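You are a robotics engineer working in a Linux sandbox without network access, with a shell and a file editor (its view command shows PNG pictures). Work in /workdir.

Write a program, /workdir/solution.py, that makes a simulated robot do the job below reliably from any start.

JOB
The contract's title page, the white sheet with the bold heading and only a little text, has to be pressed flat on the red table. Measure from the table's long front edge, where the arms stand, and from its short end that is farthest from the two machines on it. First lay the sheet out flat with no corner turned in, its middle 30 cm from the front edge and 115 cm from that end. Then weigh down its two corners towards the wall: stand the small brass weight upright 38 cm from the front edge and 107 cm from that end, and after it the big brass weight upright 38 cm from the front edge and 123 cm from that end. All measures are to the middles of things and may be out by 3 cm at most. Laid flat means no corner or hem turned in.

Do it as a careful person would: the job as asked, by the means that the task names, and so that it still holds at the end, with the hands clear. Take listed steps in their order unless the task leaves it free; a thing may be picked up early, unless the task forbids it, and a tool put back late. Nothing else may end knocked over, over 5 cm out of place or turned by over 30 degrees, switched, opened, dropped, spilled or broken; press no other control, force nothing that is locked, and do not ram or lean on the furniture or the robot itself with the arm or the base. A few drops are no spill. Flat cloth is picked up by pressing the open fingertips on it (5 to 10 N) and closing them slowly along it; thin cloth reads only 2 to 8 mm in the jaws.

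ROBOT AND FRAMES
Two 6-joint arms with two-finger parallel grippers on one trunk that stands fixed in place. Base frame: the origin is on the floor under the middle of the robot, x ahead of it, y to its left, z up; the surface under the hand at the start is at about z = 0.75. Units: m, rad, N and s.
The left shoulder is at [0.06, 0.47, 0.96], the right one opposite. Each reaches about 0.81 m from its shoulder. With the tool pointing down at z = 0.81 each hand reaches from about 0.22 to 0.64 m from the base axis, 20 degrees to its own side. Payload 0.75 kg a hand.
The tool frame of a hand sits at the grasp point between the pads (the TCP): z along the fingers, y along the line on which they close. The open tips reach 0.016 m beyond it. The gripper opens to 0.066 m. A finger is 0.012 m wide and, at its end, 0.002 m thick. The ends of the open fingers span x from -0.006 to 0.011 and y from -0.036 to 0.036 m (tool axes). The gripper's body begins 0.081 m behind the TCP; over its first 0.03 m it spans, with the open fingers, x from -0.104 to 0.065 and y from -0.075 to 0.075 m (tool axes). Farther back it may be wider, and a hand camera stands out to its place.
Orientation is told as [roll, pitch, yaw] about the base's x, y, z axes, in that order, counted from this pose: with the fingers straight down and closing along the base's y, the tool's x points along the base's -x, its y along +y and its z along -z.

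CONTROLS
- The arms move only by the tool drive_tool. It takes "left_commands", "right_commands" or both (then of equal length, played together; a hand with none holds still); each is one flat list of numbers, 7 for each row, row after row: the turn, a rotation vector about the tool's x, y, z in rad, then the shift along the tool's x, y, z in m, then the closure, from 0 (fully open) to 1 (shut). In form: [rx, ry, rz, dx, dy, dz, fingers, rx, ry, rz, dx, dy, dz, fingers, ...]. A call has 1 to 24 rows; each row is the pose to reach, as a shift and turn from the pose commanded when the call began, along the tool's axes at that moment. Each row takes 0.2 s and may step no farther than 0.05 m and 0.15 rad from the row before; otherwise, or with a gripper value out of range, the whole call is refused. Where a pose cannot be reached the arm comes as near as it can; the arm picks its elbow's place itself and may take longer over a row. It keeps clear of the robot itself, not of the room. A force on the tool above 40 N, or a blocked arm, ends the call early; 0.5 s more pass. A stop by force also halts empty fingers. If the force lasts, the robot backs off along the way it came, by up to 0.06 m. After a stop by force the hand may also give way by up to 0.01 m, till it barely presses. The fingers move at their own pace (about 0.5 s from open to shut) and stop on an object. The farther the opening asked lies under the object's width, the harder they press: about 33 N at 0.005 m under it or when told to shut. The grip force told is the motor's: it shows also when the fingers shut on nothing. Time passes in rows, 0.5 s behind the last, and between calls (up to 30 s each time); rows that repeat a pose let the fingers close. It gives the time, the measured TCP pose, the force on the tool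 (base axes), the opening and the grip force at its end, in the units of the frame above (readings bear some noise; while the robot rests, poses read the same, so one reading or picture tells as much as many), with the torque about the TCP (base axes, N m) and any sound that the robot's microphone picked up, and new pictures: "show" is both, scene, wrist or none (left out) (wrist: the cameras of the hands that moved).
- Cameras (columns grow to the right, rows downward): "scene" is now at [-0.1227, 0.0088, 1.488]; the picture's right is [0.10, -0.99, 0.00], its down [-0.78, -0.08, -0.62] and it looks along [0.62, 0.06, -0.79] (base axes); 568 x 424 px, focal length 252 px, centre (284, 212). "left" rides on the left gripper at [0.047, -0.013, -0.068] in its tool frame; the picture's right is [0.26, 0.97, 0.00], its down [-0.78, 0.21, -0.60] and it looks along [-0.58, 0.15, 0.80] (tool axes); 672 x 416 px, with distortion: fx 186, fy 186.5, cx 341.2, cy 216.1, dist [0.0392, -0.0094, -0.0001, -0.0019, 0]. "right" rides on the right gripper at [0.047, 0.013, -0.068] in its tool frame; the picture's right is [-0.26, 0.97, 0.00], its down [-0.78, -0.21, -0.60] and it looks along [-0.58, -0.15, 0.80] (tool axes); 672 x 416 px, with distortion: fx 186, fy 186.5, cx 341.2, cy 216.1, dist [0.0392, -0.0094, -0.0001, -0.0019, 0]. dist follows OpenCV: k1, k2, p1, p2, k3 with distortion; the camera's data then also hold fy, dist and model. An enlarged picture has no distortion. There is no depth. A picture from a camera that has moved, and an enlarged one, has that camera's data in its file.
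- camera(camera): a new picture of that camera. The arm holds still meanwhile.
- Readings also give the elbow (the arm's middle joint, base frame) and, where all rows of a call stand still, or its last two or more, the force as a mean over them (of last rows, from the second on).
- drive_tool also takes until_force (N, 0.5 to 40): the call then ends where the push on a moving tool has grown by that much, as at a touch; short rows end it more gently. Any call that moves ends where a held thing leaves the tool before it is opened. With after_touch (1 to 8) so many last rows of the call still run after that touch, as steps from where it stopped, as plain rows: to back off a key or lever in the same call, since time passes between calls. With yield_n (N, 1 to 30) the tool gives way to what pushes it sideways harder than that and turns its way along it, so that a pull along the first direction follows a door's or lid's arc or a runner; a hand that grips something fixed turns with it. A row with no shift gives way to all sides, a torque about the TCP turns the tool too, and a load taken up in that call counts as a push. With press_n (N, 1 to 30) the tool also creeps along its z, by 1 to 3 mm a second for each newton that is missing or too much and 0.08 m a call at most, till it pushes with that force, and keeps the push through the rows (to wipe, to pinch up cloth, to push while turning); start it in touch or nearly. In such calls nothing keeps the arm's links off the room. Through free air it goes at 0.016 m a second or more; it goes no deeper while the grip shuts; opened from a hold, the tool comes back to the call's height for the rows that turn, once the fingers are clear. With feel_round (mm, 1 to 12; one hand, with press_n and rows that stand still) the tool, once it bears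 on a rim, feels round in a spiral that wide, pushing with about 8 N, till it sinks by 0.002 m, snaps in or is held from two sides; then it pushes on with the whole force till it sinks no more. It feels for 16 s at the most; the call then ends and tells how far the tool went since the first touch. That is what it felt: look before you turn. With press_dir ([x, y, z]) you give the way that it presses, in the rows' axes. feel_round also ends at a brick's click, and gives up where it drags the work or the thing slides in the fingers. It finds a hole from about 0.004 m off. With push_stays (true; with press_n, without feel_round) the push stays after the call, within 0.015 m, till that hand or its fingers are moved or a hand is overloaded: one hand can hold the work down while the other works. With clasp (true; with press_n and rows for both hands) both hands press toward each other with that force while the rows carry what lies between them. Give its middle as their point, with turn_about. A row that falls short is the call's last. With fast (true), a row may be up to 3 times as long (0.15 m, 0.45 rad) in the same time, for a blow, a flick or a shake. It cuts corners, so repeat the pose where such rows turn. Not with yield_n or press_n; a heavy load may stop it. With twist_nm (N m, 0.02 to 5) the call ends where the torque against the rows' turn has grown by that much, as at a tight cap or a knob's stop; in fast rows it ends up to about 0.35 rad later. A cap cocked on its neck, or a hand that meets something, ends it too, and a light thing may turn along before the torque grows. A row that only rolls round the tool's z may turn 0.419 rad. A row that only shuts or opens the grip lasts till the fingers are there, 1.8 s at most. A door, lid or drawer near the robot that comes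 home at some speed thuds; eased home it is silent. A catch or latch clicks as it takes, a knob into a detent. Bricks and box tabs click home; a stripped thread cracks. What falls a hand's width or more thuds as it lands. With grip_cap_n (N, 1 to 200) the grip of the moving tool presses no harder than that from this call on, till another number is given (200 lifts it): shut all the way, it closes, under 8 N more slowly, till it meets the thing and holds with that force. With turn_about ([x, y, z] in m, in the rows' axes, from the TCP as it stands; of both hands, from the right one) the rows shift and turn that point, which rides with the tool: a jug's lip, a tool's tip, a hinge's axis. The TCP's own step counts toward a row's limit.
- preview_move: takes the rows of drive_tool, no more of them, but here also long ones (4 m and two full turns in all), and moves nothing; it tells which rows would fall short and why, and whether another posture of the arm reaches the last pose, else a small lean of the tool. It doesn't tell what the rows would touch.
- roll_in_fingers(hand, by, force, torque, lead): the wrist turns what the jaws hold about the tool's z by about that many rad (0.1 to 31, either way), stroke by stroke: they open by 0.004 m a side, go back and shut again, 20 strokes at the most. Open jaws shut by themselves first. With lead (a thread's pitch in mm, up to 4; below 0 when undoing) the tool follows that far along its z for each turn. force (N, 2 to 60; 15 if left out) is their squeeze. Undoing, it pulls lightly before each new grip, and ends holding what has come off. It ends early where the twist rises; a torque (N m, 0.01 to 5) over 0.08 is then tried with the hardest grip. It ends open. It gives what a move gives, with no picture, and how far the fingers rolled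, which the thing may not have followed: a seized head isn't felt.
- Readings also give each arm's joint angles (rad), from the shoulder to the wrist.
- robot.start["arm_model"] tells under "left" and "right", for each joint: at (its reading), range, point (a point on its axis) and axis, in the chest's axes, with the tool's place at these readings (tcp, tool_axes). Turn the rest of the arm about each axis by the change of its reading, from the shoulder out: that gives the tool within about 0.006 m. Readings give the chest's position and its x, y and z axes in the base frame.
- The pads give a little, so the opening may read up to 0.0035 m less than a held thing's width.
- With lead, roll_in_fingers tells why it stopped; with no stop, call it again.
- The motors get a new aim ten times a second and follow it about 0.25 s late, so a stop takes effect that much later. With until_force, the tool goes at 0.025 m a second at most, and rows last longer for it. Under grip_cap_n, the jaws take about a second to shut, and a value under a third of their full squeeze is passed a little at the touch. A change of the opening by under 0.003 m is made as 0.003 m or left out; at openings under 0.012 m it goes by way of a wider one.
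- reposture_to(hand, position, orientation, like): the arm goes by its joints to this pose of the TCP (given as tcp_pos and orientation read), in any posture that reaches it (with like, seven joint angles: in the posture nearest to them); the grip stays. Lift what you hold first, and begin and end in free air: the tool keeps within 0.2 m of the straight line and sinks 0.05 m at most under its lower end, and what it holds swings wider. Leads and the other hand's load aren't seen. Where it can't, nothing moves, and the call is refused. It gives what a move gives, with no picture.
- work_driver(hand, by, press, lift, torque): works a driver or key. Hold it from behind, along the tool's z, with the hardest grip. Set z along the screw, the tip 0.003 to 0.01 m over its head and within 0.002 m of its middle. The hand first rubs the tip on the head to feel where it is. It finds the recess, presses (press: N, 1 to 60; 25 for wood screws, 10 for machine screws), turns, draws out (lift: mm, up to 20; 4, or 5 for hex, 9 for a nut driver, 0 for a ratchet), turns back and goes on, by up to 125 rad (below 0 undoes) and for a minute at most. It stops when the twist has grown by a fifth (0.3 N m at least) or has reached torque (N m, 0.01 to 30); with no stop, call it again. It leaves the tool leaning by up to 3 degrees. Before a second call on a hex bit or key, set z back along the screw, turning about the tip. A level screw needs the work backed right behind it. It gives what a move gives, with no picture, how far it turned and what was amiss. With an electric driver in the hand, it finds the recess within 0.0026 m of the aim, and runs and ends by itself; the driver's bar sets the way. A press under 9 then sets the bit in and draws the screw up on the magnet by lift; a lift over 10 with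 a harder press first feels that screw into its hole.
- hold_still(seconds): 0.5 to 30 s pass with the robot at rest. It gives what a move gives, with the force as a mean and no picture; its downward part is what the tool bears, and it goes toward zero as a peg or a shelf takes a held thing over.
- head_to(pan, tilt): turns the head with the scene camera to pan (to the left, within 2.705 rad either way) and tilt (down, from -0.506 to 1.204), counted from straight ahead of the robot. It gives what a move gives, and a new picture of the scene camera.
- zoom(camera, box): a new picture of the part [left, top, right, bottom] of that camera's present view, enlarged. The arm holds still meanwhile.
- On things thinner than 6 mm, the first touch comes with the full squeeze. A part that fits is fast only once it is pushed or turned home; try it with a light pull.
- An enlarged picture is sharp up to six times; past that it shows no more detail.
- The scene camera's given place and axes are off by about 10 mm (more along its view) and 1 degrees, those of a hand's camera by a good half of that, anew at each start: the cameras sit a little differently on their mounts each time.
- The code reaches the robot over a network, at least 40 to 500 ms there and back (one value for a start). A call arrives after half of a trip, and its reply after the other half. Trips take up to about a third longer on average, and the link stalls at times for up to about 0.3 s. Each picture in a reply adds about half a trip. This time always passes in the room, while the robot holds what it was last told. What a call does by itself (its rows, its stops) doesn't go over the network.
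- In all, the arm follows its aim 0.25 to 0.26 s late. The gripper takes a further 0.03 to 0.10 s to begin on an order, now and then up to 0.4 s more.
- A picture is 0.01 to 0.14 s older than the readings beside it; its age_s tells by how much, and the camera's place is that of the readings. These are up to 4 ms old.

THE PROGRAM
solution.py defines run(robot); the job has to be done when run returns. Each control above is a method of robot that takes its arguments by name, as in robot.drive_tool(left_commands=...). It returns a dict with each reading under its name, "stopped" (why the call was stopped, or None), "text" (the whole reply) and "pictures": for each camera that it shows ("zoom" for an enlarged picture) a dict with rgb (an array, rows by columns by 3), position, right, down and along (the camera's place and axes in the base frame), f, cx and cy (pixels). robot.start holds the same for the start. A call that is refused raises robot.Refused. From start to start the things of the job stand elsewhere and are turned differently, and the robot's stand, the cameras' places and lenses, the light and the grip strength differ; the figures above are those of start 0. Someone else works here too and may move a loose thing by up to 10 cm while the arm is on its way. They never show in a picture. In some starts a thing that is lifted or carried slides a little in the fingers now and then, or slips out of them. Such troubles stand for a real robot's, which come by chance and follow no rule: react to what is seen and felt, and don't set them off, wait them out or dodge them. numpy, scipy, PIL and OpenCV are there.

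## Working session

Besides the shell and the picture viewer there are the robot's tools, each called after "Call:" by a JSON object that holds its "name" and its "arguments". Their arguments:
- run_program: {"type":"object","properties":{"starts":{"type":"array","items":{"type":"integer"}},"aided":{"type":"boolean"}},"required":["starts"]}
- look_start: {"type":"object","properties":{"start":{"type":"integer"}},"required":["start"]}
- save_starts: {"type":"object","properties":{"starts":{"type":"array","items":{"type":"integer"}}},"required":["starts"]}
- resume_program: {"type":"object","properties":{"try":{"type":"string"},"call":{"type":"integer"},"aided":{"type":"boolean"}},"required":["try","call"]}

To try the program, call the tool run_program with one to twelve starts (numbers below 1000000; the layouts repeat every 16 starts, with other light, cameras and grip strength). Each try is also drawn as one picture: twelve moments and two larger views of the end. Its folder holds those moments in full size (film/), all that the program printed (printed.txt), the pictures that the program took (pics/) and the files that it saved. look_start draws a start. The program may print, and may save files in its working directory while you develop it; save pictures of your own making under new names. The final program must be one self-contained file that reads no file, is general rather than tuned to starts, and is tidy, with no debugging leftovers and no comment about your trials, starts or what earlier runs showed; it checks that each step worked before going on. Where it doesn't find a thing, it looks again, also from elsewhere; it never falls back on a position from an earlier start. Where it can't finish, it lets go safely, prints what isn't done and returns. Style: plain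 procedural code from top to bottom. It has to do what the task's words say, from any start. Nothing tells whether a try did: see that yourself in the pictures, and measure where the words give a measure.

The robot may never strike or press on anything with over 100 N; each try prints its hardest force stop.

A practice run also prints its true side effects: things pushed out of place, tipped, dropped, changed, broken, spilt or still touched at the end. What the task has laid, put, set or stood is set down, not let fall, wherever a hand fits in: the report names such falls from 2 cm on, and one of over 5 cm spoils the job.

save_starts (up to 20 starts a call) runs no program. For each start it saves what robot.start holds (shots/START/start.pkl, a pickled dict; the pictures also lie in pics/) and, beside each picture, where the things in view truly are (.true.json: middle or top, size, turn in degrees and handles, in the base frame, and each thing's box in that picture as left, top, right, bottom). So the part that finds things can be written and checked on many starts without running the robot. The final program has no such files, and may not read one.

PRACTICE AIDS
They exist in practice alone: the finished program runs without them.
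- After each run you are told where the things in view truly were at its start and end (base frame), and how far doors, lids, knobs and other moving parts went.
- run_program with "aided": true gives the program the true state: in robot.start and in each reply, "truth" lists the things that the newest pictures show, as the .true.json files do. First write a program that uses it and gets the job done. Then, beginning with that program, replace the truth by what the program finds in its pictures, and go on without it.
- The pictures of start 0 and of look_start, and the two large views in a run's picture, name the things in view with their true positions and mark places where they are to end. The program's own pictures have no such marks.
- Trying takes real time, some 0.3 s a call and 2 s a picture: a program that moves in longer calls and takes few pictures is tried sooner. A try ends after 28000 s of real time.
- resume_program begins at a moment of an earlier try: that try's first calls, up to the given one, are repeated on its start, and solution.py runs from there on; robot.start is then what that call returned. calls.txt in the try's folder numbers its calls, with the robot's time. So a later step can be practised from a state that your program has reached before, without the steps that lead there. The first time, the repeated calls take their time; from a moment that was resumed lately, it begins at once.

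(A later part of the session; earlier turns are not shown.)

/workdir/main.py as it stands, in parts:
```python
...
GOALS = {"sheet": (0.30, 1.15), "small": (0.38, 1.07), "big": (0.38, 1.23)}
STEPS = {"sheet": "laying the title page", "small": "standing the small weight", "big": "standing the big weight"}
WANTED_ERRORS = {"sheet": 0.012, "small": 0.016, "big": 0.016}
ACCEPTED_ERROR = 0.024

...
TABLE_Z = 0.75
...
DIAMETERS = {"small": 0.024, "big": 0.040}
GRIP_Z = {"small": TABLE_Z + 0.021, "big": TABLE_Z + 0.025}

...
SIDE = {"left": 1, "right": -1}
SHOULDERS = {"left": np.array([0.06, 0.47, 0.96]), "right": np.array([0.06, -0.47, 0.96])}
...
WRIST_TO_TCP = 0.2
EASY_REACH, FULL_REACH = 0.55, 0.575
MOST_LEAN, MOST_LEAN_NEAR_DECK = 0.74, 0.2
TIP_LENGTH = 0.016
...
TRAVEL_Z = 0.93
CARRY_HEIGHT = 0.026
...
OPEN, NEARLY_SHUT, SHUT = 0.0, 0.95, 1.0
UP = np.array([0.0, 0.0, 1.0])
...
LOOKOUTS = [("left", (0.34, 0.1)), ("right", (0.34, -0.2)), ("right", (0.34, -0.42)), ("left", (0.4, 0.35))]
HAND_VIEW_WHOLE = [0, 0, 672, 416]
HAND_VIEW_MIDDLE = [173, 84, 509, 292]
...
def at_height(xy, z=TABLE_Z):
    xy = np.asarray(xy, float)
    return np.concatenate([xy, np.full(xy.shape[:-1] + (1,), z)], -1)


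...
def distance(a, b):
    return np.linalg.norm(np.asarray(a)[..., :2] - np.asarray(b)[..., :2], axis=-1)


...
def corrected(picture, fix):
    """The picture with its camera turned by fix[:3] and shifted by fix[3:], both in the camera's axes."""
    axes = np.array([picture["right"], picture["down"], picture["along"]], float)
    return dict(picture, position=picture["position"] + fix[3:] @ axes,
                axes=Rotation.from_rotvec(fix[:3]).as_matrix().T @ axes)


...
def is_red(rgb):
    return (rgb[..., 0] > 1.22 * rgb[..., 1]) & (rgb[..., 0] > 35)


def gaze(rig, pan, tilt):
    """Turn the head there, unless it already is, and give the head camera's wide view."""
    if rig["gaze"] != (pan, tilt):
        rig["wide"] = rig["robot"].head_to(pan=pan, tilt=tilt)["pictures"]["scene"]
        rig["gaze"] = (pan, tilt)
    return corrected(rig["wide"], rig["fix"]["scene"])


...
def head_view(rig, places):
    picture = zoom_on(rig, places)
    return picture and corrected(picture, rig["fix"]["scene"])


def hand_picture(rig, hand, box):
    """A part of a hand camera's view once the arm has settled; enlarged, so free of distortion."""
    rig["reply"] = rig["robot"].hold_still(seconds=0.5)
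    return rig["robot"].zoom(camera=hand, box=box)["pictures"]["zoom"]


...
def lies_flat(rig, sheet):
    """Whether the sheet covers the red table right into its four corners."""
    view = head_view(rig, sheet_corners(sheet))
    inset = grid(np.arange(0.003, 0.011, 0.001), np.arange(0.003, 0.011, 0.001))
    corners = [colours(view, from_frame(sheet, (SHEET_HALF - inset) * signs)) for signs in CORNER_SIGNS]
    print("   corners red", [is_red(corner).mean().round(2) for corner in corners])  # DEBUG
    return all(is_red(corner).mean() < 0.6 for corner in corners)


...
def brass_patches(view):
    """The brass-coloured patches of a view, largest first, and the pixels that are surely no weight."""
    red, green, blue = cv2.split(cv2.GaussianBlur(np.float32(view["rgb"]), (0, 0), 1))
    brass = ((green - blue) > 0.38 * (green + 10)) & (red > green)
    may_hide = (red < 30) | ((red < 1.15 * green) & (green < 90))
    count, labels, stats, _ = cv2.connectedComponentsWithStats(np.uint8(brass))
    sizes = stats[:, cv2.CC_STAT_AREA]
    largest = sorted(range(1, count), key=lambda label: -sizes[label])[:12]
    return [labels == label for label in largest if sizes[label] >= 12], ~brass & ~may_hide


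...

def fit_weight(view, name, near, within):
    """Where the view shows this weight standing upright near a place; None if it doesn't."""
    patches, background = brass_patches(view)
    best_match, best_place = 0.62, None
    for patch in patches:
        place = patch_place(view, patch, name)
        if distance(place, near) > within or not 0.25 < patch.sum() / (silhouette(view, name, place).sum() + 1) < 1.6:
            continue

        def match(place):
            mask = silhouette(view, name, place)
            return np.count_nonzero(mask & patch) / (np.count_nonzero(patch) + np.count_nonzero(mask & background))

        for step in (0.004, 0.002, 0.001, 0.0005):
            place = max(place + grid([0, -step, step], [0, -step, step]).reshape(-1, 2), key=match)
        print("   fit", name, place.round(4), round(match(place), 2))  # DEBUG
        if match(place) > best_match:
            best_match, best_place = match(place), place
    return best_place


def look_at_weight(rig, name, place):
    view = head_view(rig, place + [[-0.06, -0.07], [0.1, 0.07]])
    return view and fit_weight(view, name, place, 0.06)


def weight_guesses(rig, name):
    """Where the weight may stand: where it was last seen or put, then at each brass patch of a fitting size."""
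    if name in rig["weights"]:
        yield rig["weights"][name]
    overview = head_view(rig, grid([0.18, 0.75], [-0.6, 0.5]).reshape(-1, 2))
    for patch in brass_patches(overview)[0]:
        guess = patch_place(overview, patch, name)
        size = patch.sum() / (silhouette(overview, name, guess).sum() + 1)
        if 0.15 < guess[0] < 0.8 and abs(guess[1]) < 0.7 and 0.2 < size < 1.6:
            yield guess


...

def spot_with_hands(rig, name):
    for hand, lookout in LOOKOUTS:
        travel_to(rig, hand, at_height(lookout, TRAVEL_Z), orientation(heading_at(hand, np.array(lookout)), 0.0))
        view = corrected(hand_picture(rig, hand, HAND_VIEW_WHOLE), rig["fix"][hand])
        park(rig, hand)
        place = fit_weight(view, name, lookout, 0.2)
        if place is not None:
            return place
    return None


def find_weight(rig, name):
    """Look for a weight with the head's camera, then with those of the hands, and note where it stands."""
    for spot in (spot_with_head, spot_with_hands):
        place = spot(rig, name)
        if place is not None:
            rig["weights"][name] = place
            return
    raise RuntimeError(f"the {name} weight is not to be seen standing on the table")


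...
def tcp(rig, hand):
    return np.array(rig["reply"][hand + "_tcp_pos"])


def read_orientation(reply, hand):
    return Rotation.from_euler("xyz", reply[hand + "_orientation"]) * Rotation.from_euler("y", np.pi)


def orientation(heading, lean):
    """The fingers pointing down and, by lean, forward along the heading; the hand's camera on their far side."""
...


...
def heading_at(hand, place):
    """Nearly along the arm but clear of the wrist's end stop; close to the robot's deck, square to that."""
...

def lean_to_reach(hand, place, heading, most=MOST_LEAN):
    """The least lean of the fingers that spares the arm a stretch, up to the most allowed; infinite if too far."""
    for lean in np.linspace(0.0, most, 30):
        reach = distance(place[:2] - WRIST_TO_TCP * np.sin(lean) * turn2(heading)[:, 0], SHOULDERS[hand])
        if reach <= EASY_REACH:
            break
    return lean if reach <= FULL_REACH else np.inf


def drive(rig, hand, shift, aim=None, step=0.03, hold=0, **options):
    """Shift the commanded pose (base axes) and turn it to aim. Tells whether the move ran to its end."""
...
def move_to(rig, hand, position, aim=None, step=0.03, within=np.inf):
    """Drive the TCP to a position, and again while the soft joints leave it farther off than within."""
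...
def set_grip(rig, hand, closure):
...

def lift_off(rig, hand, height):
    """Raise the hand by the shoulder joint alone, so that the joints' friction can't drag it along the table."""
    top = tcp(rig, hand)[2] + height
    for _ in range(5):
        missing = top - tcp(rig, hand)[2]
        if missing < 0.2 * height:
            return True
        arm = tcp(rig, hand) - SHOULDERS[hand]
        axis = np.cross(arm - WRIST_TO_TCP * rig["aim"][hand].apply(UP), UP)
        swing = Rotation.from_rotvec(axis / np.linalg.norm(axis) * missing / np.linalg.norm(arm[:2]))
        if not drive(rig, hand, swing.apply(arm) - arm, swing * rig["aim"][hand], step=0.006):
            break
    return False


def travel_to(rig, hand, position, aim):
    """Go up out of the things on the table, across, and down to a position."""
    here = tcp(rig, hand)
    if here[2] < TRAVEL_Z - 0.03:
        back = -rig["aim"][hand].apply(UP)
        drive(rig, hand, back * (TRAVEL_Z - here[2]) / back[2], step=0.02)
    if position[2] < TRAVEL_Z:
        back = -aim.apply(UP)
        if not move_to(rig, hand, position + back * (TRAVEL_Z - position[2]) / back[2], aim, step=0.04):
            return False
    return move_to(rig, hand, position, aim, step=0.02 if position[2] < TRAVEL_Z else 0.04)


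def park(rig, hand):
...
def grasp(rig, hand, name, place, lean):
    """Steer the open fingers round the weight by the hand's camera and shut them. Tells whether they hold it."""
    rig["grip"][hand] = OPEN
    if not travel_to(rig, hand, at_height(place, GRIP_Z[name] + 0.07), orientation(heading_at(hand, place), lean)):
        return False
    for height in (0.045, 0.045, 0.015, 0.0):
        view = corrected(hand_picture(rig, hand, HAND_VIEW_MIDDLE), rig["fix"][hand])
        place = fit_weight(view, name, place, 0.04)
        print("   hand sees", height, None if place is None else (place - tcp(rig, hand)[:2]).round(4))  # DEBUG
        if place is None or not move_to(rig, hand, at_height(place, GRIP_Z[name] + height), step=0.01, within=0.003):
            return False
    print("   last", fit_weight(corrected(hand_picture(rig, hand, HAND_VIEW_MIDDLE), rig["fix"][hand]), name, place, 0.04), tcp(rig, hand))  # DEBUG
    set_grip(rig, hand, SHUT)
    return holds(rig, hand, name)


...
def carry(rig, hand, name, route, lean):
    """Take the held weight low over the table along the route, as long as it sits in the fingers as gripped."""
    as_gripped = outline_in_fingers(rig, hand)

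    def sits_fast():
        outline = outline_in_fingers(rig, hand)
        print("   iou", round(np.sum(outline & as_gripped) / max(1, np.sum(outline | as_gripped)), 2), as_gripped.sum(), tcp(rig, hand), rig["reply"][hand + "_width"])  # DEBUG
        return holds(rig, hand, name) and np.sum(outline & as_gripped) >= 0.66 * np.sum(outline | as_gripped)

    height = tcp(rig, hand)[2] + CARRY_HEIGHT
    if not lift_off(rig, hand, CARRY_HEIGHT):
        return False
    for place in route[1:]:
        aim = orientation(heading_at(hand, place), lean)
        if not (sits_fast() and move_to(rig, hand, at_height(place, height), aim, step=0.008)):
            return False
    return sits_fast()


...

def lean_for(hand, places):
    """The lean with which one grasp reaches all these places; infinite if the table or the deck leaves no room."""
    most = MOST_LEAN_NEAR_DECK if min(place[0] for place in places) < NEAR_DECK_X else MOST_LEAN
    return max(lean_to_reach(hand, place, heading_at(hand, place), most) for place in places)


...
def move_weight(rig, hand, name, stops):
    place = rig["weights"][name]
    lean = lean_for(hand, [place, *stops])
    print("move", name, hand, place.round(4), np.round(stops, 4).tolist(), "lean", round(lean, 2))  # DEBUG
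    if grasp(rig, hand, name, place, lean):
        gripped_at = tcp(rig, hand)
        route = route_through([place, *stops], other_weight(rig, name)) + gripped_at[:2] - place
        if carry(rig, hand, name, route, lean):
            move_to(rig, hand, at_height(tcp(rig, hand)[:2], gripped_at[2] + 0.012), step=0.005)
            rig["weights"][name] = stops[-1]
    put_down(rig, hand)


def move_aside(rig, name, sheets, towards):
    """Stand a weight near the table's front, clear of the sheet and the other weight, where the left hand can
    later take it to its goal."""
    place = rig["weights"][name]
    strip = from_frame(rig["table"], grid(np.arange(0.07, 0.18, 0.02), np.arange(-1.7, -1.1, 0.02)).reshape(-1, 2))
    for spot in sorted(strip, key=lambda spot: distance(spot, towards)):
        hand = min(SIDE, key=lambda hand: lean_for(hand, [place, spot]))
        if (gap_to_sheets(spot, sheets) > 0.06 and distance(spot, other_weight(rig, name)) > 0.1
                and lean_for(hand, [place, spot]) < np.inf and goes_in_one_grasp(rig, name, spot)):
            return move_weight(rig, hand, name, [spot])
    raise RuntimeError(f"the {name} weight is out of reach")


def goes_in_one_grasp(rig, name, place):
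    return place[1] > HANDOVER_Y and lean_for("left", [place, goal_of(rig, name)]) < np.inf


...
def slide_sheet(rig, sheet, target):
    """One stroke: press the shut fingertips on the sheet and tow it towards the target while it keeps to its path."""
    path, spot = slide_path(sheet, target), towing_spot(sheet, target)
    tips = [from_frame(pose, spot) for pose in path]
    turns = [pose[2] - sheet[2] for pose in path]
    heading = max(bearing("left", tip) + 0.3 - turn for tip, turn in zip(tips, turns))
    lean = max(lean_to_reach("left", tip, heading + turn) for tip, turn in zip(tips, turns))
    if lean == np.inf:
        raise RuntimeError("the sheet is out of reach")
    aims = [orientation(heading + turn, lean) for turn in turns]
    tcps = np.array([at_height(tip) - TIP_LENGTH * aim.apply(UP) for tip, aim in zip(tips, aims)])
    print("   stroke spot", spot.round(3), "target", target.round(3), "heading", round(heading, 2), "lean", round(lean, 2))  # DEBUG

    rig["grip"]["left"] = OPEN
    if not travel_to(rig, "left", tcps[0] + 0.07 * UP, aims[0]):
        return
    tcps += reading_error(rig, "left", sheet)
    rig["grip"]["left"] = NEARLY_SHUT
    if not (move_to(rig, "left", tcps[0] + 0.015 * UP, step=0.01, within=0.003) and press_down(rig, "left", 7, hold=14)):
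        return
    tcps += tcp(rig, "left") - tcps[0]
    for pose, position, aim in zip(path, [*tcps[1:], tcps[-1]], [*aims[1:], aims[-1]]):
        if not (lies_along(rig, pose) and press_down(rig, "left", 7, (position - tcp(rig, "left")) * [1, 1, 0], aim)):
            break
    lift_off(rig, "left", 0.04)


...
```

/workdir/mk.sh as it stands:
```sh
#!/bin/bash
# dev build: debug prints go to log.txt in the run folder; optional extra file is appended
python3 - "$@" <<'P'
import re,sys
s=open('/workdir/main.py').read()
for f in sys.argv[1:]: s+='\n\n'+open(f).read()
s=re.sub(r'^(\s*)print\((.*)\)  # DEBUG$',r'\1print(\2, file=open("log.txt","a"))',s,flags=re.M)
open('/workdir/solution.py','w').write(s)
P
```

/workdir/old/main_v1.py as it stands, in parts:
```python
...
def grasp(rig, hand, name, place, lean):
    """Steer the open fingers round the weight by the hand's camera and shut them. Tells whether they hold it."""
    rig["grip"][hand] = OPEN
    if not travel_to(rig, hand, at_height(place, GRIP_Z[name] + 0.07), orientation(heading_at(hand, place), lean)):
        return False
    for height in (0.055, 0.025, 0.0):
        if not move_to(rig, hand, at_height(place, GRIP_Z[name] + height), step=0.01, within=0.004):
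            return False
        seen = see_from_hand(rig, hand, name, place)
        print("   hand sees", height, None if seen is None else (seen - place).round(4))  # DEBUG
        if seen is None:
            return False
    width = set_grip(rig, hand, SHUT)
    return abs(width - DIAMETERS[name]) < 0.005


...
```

View /workdir/pics/low.png

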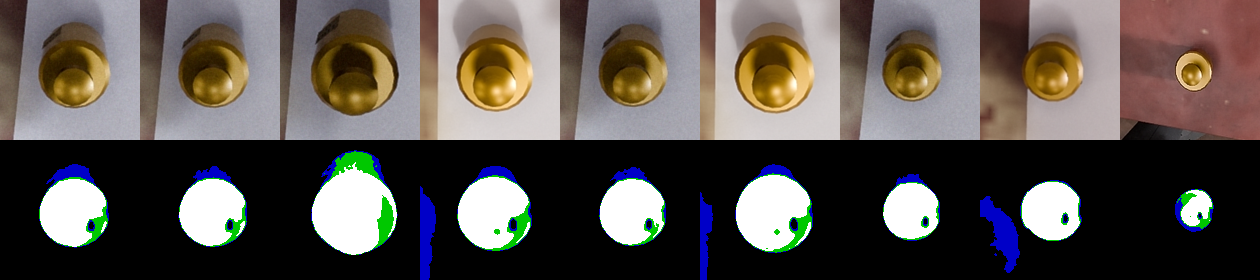

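```bash
cd /workdir && python3 - <<'P'
s=open('main.py').read()
def rep(a,b):
    global s
    assert s.count(a)==1,(s.count(a),a)
    s=s.replace(a,b)
def between(a,b,new):
    global s
    i=s.index(a); j=s.index(b,i) if b else len(s)
    s=s[:i]+new+s[j:]
rep('"small": TABLE_Z + 0.021','"small": TABLE_Z + 0.023')
rep("EASY_REACH, FULL_REACH = 0.55, 0.575\n",'EASY_REACH = {"sheet": 0.55, "small": 0.55, "big": 0.5}\nFULL_REACH = 0.58\n')
rep('''def lean_to_reach(hand, place, heading, most=MOST_LEAN):
    """The least lean of the fingers that spares the arm a stretch, up to the most allowed; infinite if too far."""''','''def lean_to_reach(hand, name, place, heading, most=MOST_LEAN):
    """The least lean, up to most, that brings the wrist within easy reach for this load; infinite if too far."""''')
rep("if reach <= EASY_REACH:","if reach <= EASY_REACH[name]:")
rep("def lean_for(hand, places):","def lean_for(hand, name, places):")
rep("lean_to_reach(hand, place, heading_at(hand, place), most)","lean_to_reach(hand, name, place, heading_at(hand, place), most)")
rep('lean_to_reach("left", tip,','lean_to_reach("left", "sheet", tip,')
rep("lean_for(hand, [place, *stops])","lean_for(hand, name, [place, *stops])")
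s=s.replace("lean_for(hand, [place, spot])","lean_for(hand, name, [place, spot])")
rep('lean_for("left", [place, goal_of','lean_for("left", name, [place, goal_of')
between("def lift_off","def travel_to",'''def lift_off(rig, hand, height):
    """Raise the hand by one joint at a time, so that the joints' friction can't drag it along the table: by the
    shoulder, and by the elbow where the load is too much for the shoulder."""
    top = tcp(rig, hand)[2] + height
    for joint in ("shoulder", "shoulder", "elbow", "elbow", "elbow"):
        arm = tcp(rig, hand) - (SHOULDERS[hand] if joint == "shoulder" else rig["reply"][hand + "_elbow"])
        axis = np.cross(arm - WRIST_TO_TCP * rig["aim"][hand].apply(UP), UP)
        angle = (top - tcp(rig, hand)[2]) / np.linalg.norm(arm[:2])
        swing = Rotation.from_rotvec(axis / np.linalg.norm(axis) * angle)
        drive(rig, hand, swing.apply(arm) - arm, swing * rig["aim"][hand], step=0.006)
        if tcp(rig, hand)[2] > top - 0.2 * height:
            return True
    return False


''')
# brass
rep('''def gaze(rig, pan, tilt):''','''def is_brass(rgb):
    return (rgb[..., 1] - rgb[..., 2] > 0.38 * (rgb[..., 1] + 10)) & (rgb[..., 0] > rgb[..., 1])


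def gaze(rig, pan, tilt):''')
rep('''    red, green, blue = cv2.split(cv2.GaussianBlur(np.float32(view["rgb"]), (0, 0), 1))
    brass = ((green - blue) > 0.38 * (green + 10)) & (red > green)
''','''    rgb = cv2.GaussianBlur(np.float32(view["rgb"]), (0, 0), 1)
    brass, red, green = is_brass(rgb), rgb[..., 0], rgb[..., 1]
''')
rep('''    print("   corners red", [is_red(corner).mean().round(2) for corner in corners])  # DEBUG
    return all(is_red(corner).mean() < 0.6 for corner in corners)''','''    print("   corners red", [float(np.mean(is_red(corner) & ~is_brass(corner)).round(2)) for corner in corners])  # DEBUG
    return all(np.mean(is_red(corner) & ~is_brass(corner)) < 0.6 for corner in corners)''')
rep("def fit_weight(view, name, near, within):","def fit_weight(view, name, near, within, least_match):")
rep("best_match, best_place = 0.62, None","best_match, best_place = least_match, None")
between("def look_at_weight","def weight_guesses",'''def look_at_weight(rig, name, place):
    view = head_view(rig, place + [[-0.06, -0.07], [0.1, 0.07]])
    return view and fit_weight(view, name, place, 0.06, least_match=0.62)


def look_down_at_weight(rig, hand, name, place, within, box):
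    view = corrected(hand_picture(rig, hand, box), rig["fix"][hand])
    return fit_weight(view, name, place, within, least_match=0.48)


''')
between("def spot_with_hands","def find_weight",'''def spot_with_hands(rig, name):
    for hand, place in LOOKOUTS:
        for within in (0.17, 0.06):
            if place is not None:
                travel_to(rig, hand, at_height(place, TRAVEL_Z - 0.03), orientation(heading_at(hand, place), 0.0))
                place = look_down_at_weight(rig, hand, name, place, within, HAND_VIEW_WHOLE)
        park(rig, hand)
        if place is not None:
            return place
    return None


''')
rep('''        view = corrected(hand_picture(rig, hand, HAND_VIEW_MIDDLE), rig["fix"][hand])
        place = fit_weight(view, name, place, 0.04)
''','''        place = look_down_at_weight(rig, hand, name, place, 0.04, HAND_VIEW_MIDDLE)
''')
rep("step=0.01, within=0.003):\n            return False\n    print(","step=0.01, within=0.004):\n            return False\n    print(")
between('    print("   last"','    set_grip(rig, hand, SHUT)','    print("   last", tcp(rig, hand))  # DEBUG\n')
open('main.py','w').write(s)
P
cat > exp4.py <<'P'
# experiment: hand search; after the job, pretend the big weight's goal is 3.5 cm further out, so that it is re-lifted
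_do = do_steps
def do_steps(rig):
    global spot_with_head
    real = spot_with_head
    spot_with_head = lambda rig, name: None
    for name in DIAMETERS:
        find_weight(rig, name)
    print("by hands", rig["weights"])
    spot_with_head = real
    true = GOALS["big"]
    GOALS["big"] = (0.355, 1.213)
    _do(rig)
    GOALS["big"] = true
    _do(rig)
    print("second done")
    GOALS["big"] = (0.36, 1.21)
    _do(rig)
P
./mk.sh exp4.py; python3 -c "import solution"
```

```text
(no output)
```

Call:
{"name": "run_program", "arguments": {"starts": [45,46,33]}}

```text
start 45: the program ran to its end; ended at 551 s after 495 calls; force stops 2, the hardest at 40 N; side effects: none; picture: runs/022_start45/film.png
truly, at the start (base frame, m): title contract sheet middle [0.41, 0.34, 0.75], its own corners [[0.59, 0.317, 0.75], [0.492, 0.502, 0.75], [0.23, 0.363, 0.75], [0.328, 0.178, 0.75]], 100% lying open; hundred gram weight middle [0.354, 0.056, 0.767], turned -16.0 degrees; half kilo weight middle [0.338, -0.16, 0.779], turned -40.0 degrees; plain toilet roll middle [0.6, -0.04, 0.799], turned -150.0 degrees; plain toilet roll middle [0.59, -0.16, 0.799], turned 0.0 degrees; plain toilet roll middle [0.72, -0.045, 0.799], turned -80.0 degrees; plain toilet roll middle [0.71, -0.17, 0.799], turned 70.0 degrees
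truly, at the end (base frame, m): title contract sheet middle [0.544, 0.17, 0.75], its own corners [[0.693, 0.067, 0.75], [0.692, 0.277, 0.75], [0.395, 0.274, 0.75], [0.396, 0.064, 0.75]], 100% lying open; hundred gram weight middle [0.621, 0.243, 0.767], turned 15.0 degrees; half kilo weight middle [0.646, 0.066, 0.779], turned 24.0 degrees; middle contract sheet middle [0.506, 0.687, 0.751], its own corners [[0.47, 0.509, 0.751], [0.662, 0.594, 0.751], [0.542, 0.865, 0.75], [0.35, 0.78, 0.75]], 100% lying open; last contract sheet middle [0.512, 0.69, 0.75], its own corners [[0.505, 0.508, 0.75], [0.681, 0.623, 0.75], [0.519, 0.872, 0.75], [0.343, 0.757, 0.75]], 100% lying open; roll wrapper crank middle [0.646, -0.575, 0.923], turned to 0.0 degrees (shut 0.0, open 360.0); tissue strip middle [0.77, 0.465, 0.75], its own corners [[0.622, 0.411, 0.75], [0.922, 0.421, 0.75], [0.918, 0.519, 0.75], [0.618, 0.509, 0.75]], 100% lying open; wrapped toilet roll middle [0.85, 0.34, 0.799], turned -40.0 degrees; roll wrapper turntable middle [0.69, -0.39, 0.807], turned to 0.0 degrees (shut 0.0, open 360.0); banded twin pack middle [0.63, -0.725, 0.799], turned 0.0 degrees
truly, parts that move: roll wrapper turntable turns from 0 (shut) to 360 (open) degrees: 0 at the start, 0 to 0 on the way, 0 at the end; roll wrapper crank turns from 0 (shut) to 360 (open) degrees: 0 at the start, 0 to 0 on the way, 0 at the end
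by hands {'small': array([0.3537262, 0.0482983]), 'big': array([ 0.33705066, -0.16259892])}
second done
Gave up: the big weight is out of reach. Not done: standing the big weight.

start 46: the program ran to its end; ended at 772 s after 589 calls; force stops 7, the hardest at 40 N; side effects: none; picture: runs/022_start46/film.png
truly, at the start (base frame, m): title contract sheet middle [0.36, 0.29, 0.75], its own corners [[0.54, 0.267, 0.75], [0.442, 0.452, 0.75], [0.18, 0.313, 0.75], [0.278, 0.128, 0.75]], 100% lying open; hundred gram weight middle [0.274, -0.033, 0.767], turned -129.0 degrees; half kilo weight middle [0.249, -0.332, 0.779], turned -72.0 degrees; plain toilet roll middle [0.55, -0.09, 0.799], turned -150.0 degrees; plain toilet roll middle [0.54, -0.21, 0.799], turned 0.0 degrees; plain toilet roll middle [0.67, -0.095, 0.799], turned -80.0 degrees; plain toilet roll middle [0.66, -0.22, 0.799], turned 70.0 degrees
truly, at the end (base frame, m): title contract sheet middle [0.493, 0.114, 0.75], its own corners [[0.638, 0.004, 0.75], [0.646, 0.214, 0.75], [0.349, 0.225, 0.75], [0.341, 0.015, 0.75]], 100% lying open; hundred gram weight middle [0.573, 0.195, 0.767], turned -141.0 degrees; half kilo weight middle [0.553, 0.05, 0.779], turned -20.0 degrees; last contract sheet middle [0.462, 0.64, 0.75], its own corners [[0.455, 0.458, 0.75], [0.631, 0.573, 0.75], [0.469, 0.822, 0.75], [0.293, 0.707, 0.75]], 100% lying open; middle contract sheet middle [0.456, 0.637, 0.751], its own corners [[0.42, 0.459, 0.751], [0.612, 0.544, 0.751], [0.492, 0.815, 0.75], [0.3, 0.73, 0.75]], 100% lying open; roll wrapper crank middle [0.596, -0.625, 0.923], turned to 0.0 degrees (shut 0.0, open 360.0); tissue strip middle [0.72, 0.415, 0.75], its own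 corners [[0.572, 0.361, 0.75], [0.872, 0.371, 0.75], [0.868, 0.469, 0.75], [0.568, 0.459, 0.75]], 100% lying open; roll wrapper turntable middle [0.64, -0.44, 0.807], turned to 0.0 degrees (shut 0.0, open 360.0); rucksack middle [0.685, 0.906, 0.967], turned 4.0 degrees; wrapped toilet roll middle [0.8, 0.29, 0.799], turned -40.0 degrees; plain toilet roll middle [0.54, -0.21, 0.799], turned 0.0 degrees; banded twin pack middle [0.58, -0.775, 0.799], turned 0.0 degrees
truly, parts that move: roll wrapper turntable turns from 0 (shut) to 360 (open) degrees: 0 at the start, 0 to 0 on the way, 0 at the end; roll wrapper crank turns from 0 (shut) to 360 (open) degrees: 0 at the start, 0 to 0 on the way, 0 at the end
by hands {'small': array([ 0.27645173, -0.03336946]), 'big': array([ 0.24671042, -0.34096691])}
second done
Done: the title page lies at its place under both weights.

start 33: the program ran to its end; ended at 819 s after 617 calls; force stops 4, the hardest at 40 N; side effects: none; picture: runs/022_start33/film.png
truly, at the start (base frame, m): title contract sheet middle [0.36, 0.34, 0.75], its own corners [[0.54, 0.317, 0.75], [0.442, 0.502, 0.75], [0.18, 0.363, 0.75], [0.278, 0.178, 0.75]], 100% lying open; hundred gram weight middle [0.243, 0.135, 0.767], turned 146.0 degrees; half kilo weight middle [0.229, -0.312, 0.779], turned -17.0 degrees; plain toilet roll middle [0.55, -0.04, 0.799], turned -150.0 degrees; plain toilet roll middle [0.54, -0.16, 0.799], turned 0.0 degrees; plain toilet roll middle [0.67, -0.045, 0.799], turned -80.0 degrees; plain toilet roll middle [0.66, -0.17, 0.799], turned 70.0 degrees; tissue strip middle [0.72, 0.465, 0.75], its own corners [[0.572, 0.411, 0.75], [0.872, 0.421, 0.75], [0.868, 0.519, 0.75], [0.568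, 0.509, 0.75]], 100% lying open; wrapped toilet roll middle [0.8, 0.34, 0.799], turned -40.0 degrees; wrapped toilet roll middle [0.8, 0.22, 0.799], turned -65.0 degrees; middle contract sheet middle [0.456, 0.687, 0.751], its own corners [[0.42, 0.509, 0.751], [0.612, 0.594, 0.751], [0.492, 0.865, 0.75], [0.3, 0.78, 0.75]], 100% lying open; last contract sheet middle [0.462, 0.69, 0.75], its own corners [[0.455, 0.508, 0.75], [0.631, 0.623, 0.75], [0.469, 0.872, 0.75], [0.293, 0.757, 0.75]], 100% lying open
truly, at the end (base frame, m): title contract sheet middle [0.488, 0.166, 0.75], its own corners [[0.638, 0.063, 0.75], [0.635, 0.273, 0.75], [0.338, 0.269, 0.75], [0.341, 0.059, 0.75]], 100% lying open; hundred gram weight middle [0.572, 0.245, 0.767], turned 144.0 degrees; half kilo weight middle [0.627, 0.033, 0.779], turned 31.0 degrees; roll wrapper crank middle [0.596, -0.575, 0.923], turned to 0.0 degrees (shut 0.0, open 360.0); middle contract sheet middle [0.456, 0.687, 0.751], its own corners [[0.42, 0.509, 0.751], [0.612, 0.594, 0.751], [0.492, 0.865, 0.75], [0.3, 0.78, 0.75]], 100% lying open; last contract sheet middle [0.462, 0.69, 0.75], its own corners [[0.455, 0.508, 0.75], [0.631, 0.623, 0.75], [0.469, 0.872, 0.75], [0.293, 0.757, 0.75]], 100% lying open; tissue strip middle [0.72, 0.465, 0.75], its own corners [[0.572, 0.411, 0.75], [0.872, 0.421, 0.75], [0.868, 0.519, 0.75], [0.568, 0.509, 0.75]], 100% lying open; wrapped toilet roll middle [0.8, 0.34, 0.799], turned -40.0 degrees; roll wrapper turntable middle [0.64, -0.39, 0.807], turned to 0.0 degrees (shut 0.0, open 360.0); banded twin pack middle [0.58, -0.725, 0.799], turned 0.0 degrees; rucksack middle [0.685, 0.956, 0.967], turned 4.0 degrees; wrapped toilet roll middle [0.8, 0.22, 0.799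], turned -65.0 degrees
truly, parts that move: roll wrapper turntable turns from 0 (shut) to 360 (open) degrees: 0 at the start, 0 to 0 on the way, 0 at the end; roll wrapper crank turns from 0 (shut) to 360 (open) degrees: 0 at the start, 0 to 0 on the way, 0 at the end
by hands {'small': array([0.23317933, 0.12402579]), 'big': array([ 0.21224589, -0.31088398])}
second done
Gave up: the big weight is out of reach. Not done: standing the big weight.
```

```bash
cd /workdir; for s in 45 46 33; do echo "== $s"; awk '/^move big left/{f=1} f' runs/022_start$s/log.txt | grep -e '^look' -e '!!' -e '   iou' | awk '/^look/{sub(/sheet.*big/,"big");printf "\n%s ",$0;next} /!!/{printf "STOP ";next} {printf "%s ",$2}' | cut -c1-110; echo; done; awk '/^move big left/{n++} n==3' runs/022_start45/log.txt | awk '/   last/{f=1} f' | grep '^      ' | head -12 | cut -c7-130
```

```text
== 45
0.99 0.99 0.98 0.98 0.97 0.97 0.97 0.97 0.97 0.97 
look 417.1 big [-0.004 -0.003] 
look 417.1 big [-0.029  0.014] 0.97 0.97 0.98 
look 464.1 big [ 0.002 -0.003] 
look 464.1 big [ 0.022 -0.024] 0.98 STOP 
look 508.7 big [ 0.033 -0.034] 0.98 STOP 
look 549.8 big [ 0.045 -0.042] 

== 46
0.99 0.99 0.97 0.96 0.95 0.96 0.96 0.97 0.96 0.96 
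look 451.1 big [-0.  0.] 
look 451.1 big [-0.025  0.017] 0.97 0.97 0.97 
look 504.7 big [ 0.003 -0.005] 
look 504.7 big [ 0.023 -0.025] 0.97 STOP 
look 558.1 big [ 0.032 -0.035] 0.96 STOP 
look 606.1 big [ 0.041 -0.046] STOP 0.97 0.98 STOP 
look 663.7 big [ 0.02  -0.025] 0.96 STOP 
look 711.6 big [ 0.031 -0.039] STOP 0.97 0.98 STOP 
look 769.0 big [ 0.002 -0.009] 

== 33
0.99 0.98 0.96 0.95 0.88 0.88 0.89 0.9 0.9 0.9 
look 439.8 big [ 0.    -0.001] 
look 439.8 big [-0.025  0.016] 0.93 0.94 
look 497.5 big [ 0.006 -0.005] 
look 497.5 big [ 0.026 -0.025] 0.98 STOP 
look 552.8 big [ 0.033 -0.031] 0.98 STOP 
look 606.1 big [ 0.038 -0.039] 0.98 STOP 
look 654.3 big [ 0.048 -0.05 ] 0.97 STOP 
look 706.5 big [ 0.055 -0.058] STOP 0.2 
look 759.0 big [ 0.065 -0.069] 0.47 
look 816.2 big [ 0.076 -0.076] 

left 485.6 [0. 0. 0.] [0.6167, 0.0766, 0.7718] [-0.005, 0.731, 2.839] [-16.6, 16.5, 6.2] 0.0394 
left 487.4 [ 0.005 -0.004  0.026] [0.6169, 0.0766, 0.7721] [-0.003, 0.733, 2.845] [3.5, -3.0, -6.5] 0.0394 
left 489.1 [ 0.005 -0.004  0.026] [0.6179, 0.075, 0.776] [-0.001, 0.735, 2.845] [-0.2, 0.1, -13.5] 0.0394 
left 490.8 [ 0.012 -0.01   0.022] [0.6315, 0.0644, 0.8037] [0.031, 0.794, 2.868] [-3.4, 4.3, -12.4] 0.0394 
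left 492.1 [-0.026  0.024 -0.006] [0.6219, 0.0711, 0.7859] [0.009, 0.745, 2.85] [-17.8, 15.6, 0.5] 0.0394 
left 496.5 [0. 0. 0.] [0.6267, 0.0674, 0.7722] [0.014, 0.768, 2.847] [-15.5, 13.7, 7.9] 0.0394 5
left 497.3 [0.    0.    0.003] [0.6268, 0.0673, 0.7723] [0.016, 0.768, 2.847] [-16.0, 13.4, 6.0] 0.0394 
left 498.9 [0. 0. 0.] [0.627, 0.0666, 0.7724] [0.019, 0.772, 2.85] [-6.9, 5.5, 4.0] 0.0661 
left 501.4 [ 0.009 -0.007  0.05 ] [0.6302, 0.0647, 0.7931] [0.038, 0.794, 2.873] [8.5, -6.4, -8.0] 0.0661 
left 503.2 [ 0.005 -0.004  0.029] [0.6349, 0.06, 0.8222] [0.065, 0.832, 2.89] [-2.0, 2.3, -8.3] 0.0661 
left 505.7 [-0.116  0.042  0.108] [0.5233, 0.1001, 0.9437] [0.077, 0.864, 2.896] [12.8, -12.5, -4.4] 0.0661 
left 508.7 [0.017 0.44  0.016] [0.535, 0.5358, 0.9652] [0.044, 0.012, -2.601] [-18.0, -2.0, -4.5] 0.0661 
```

```bash
cd /workdir && awk '$2>=480 && $2<=488' runs/022_start45/calls.txt | tr '\n' ';'; cat > exp5.py <<'P'
def run(robot):
    rig = {"robot": robot, "reply": robot.start, "aim": {hand: read_orientation(robot.start, hand) for hand in SIDE}, "grip": {"left": SHUT, "right": OPEN}}
    rig["reply"] = robot.hold_still(seconds=0.5)
    def show(tag):
        r = rig["reply"]
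        print(tag, r["left_tcp_pos"], r["left_joint angles"][1], r["left_joint angles"][3], r["left_force"], r["stopped"] and "STOP")
    show("start")
    hand = "left"
    aim = rig["aim"][hand]
    arm = tcp(rig, hand) - SHOULDERS[hand]
    axis = np.cross(arm, UP)
    swing = Rotation.from_rotvec(axis / np.linalg.norm(axis) * 0.035 / np.linalg.norm(arm[:2]))
    drive(rig, hand, swing.apply(arm) - arm, swing * rig["aim"][hand], step=0.006); show("preload")
    inward = -arm * [1, 1, 0] / np.linalg.norm(arm[:2])
    for k in range(7):
        drive(rig, hand, 0.012 * inward, step=0.006); show("in")
P
./mk.sh exp5.py
```

```text
436 480.0 s drive_tool;437 480.8 s drive_tool;438 481.9 s hold_still;439 482.0 s zoom;440 483.1 s drive_tool;441 483.9 s drive_tool;442 485.6 s drive_tool;443 485.7 s camera;444 487.4 s drive_tool;
```

Call:
{"name": "resume_program", "arguments": {"try": "022_start45", "call": 442}}

```text
start 45: the program ran to its end; ended at 496 s after 9 calls; force stops 0; side effects: weight is still touched; picture: runs/023_start45/film.png
truly, at the start (base frame, m): title contract sheet middle [0.41, 0.34, 0.75], its own corners [[0.59, 0.317, 0.75], [0.492, 0.502, 0.75], [0.23, 0.363, 0.75], [0.328, 0.178, 0.75]], 100% lying open; hundred gram weight middle [0.354, 0.056, 0.767], turned -16.0 degrees; half kilo weight middle [0.338, -0.16, 0.779], turned -40.0 degrees; plain toilet roll middle [0.6, -0.04, 0.799], turned -150.0 degrees; plain toilet roll middle [0.59, -0.16, 0.799], turned 0.0 degrees; plain toilet roll middle [0.72, -0.045, 0.799], turned -80.0 degrees; plain toilet roll middle [0.71, -0.17, 0.799], turned 70.0 degrees
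truly, at the end (base frame, m): title contract sheet middle [0.544, 0.17, 0.75], its own corners [[0.693, 0.067, 0.75], [0.692, 0.277, 0.75], [0.395, 0.274, 0.75], [0.396, 0.064, 0.75]], 100% lying open; hundred gram weight middle [0.621, 0.243, 0.767], turned 15.0 degrees; half kilo weight middle [0.56, 0.135, 0.786], turned 26.0 degrees; plain toilet roll middle [0.6, -0.04, 0.799], turned -150.0 degrees; plain toilet roll middle [0.72, -0.045, 0.799], turned -80.0 degrees; wrapped toilet roll middle [0.85, 0.1, 0.799], turned -90.0 degrees; plain toilet roll middle [0.59, -0.16, 0.799], turned 0.0 degrees; wrapped toilet roll middle [0.85, 0.22, 0.799], turned -65.0 degrees; roll wrapper crank middle [0.646, -0.575, 0.923], turned to 0.0 degrees (shut 0.0, open 360.0); plain toilet roll middle [0.85, -0.04, 0.799], turned -10.0 degrees; plain toilet roll middle [0.71, -0.17, 0.799], turned 70.0 degrees; wrapped toilet roll middle [0.85, 0.34, 0.799], turned -40.0 degrees; tissue strip middle [0.77, 0.465, 0.75], its own corners [[0.622, 0.411, 0.75], [0.922, 0.421, 0.75], [0.918, 0.519, 0.75], [0.618, 0.509, 0.75]], 100% lying open; plain toilet roll middle [0.84, -0.16, 0.799], turned 140.0 degrees; roll wrapper turntable middle [0.69, -0.39, 0.807], turned to 0.0 degrees (shut 0.0, open 360.0); banded twin pack middle [0.63, -0.725, 0.799], turned 0.0 degrees
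truly, parts that move: roll wrapper turntable turns from 0 (shut) to 360 (open) degrees: 0 at the start, 0 to 0 on the way, 0 at the end; roll wrapper crank turns from 0 (shut) to 360 (open) degrees: 0 at the start, 0 to 0 on the way, 0 at the end
start [0.6167, 0.0766, 0.7718] 1.051 0.995 [-16.4, 15.2, 5.2] None
preload [0.6169, 0.0769, 0.7721] 1.051 0.995 [20.6, -20.2, -14.5] None
in [0.6076, 0.0844, 0.7721] 1.005 1.089 [20.3, -18.4, -13.9] None
in [0.5981, 0.0918, 0.7716] 0.963 1.176 [19.9, -17.2, -15.5] None
in [0.5893, 0.0989, 0.7715] 0.929 1.251 [18.7, -16.2, -16.6] None
in [0.5787, 0.105, 0.7715] 0.894 1.326 [17.3, -14.4, -16.1] None
in [0.5699, 0.1123, 0.7728] 0.859 1.398 [16.2, -14.1, -17.4] None
in [0.5599, 0.1184, 0.7747] 0.822 1.468 [16.2, -13.3, -16.6] None
in [0.551, 0.1258, 0.7768] 0.789 1.531 [14.5, -12.9, -16.8] None
```

```bash
cd /workdir && python3 - <<'P'
s=open('main.py').read()
def rep(a,b):
    global s
    assert s.count(a)==1,(s.count(a),a)
    s=s.replace(a,b)
def between(a,b,new):
    global s
    i=s.index(a); j=s.index(b,i) if b else len(s)
    s=s[:i]+new+s[j:]
between("def lift_off","def travel_to",'''def lift_off(rig, hand, height, elbow_helps=True):
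    """Raise the hand by one joint at a time, so that the joints' friction can't drag it along the table: by the
    shoulder, and by the elbow, which also takes it outward, where the load is too much for the shoulder."""
    top = tcp(rig, hand)[2] + height
    for joint in ["shoulder"] * 2 + ["elbow"] * 3 * elbow_helps:
        arm = tcp(rig, hand) - (SHOULDERS[hand] if joint == "shoulder" else rig["reply"][hand + "_elbow"])
        axis = np.cross(arm - WRIST_TO_TCP * rig["aim"][hand].apply(UP), UP)
        angle = (top - tcp(rig, hand)[2]) / np.linalg.norm(arm[:2])
        swing = Rotation.from_rotvec(axis / np.linalg.norm(axis) * angle)
        drive(rig, hand, swing.apply(arm) - arm, swing * rig["aim"][hand], step=0.006)
        if tcp(rig, hand)[2] > top - 0.2 * height:
            return


''')
between('''    height = tcp(rig, hand)[2] + CARRY_HEIGHT
''','''    return sits_fast()''','''    height = tcp(rig, hand)[2] + CARRY_HEIGHT
    outward = distance(route[-1], SHOULDERS[hand]) > distance(route[0], SHOULDERS[hand]) + 0.01
    lift_off(rig, hand, CARRY_HEIGHT, elbow_helps=outward)
    for place in route[1:]:
        position = at_height(place, min(height, tcp(rig, hand)[2] + 0.006))
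        if not (sits_fast() and move_to(rig, hand, position, orientation(heading_at(hand, place), lean), step=0.008)):
            return False
''')
rep('''            move_to(rig, hand, at_height(tcp(rig, hand)[:2], gripped_at[2] + 0.012), step=0.005)
''','''            drive(rig, hand, min(0.0, gripped_at[2] + 0.012 - tcp(rig, hand)[2]) * UP, step=0.005)
''')
rep('"big": 0.016}','"big": 0.02}')
rep("ACCEPTED_ERROR = 0.024","ACCEPTED_ERROR = 0.025")
open('main.py','w').write(s)
P
cat > exp4.py <<'P'
_do = do_steps
def do_steps(rig):
    _do(rig)
    true = GOALS["big"]
    GOALS["big"] = (0.36, 1.21)
    _do(rig)
    print("inward done")
    GOALS["big"] = true
    rig["table"] = rig["table"] + [-0.015, 0.03, 0.0]
    _do(rig)
P
./mk.sh exp4.py; python3 -c "import solution"
```

```text
(no output)
```

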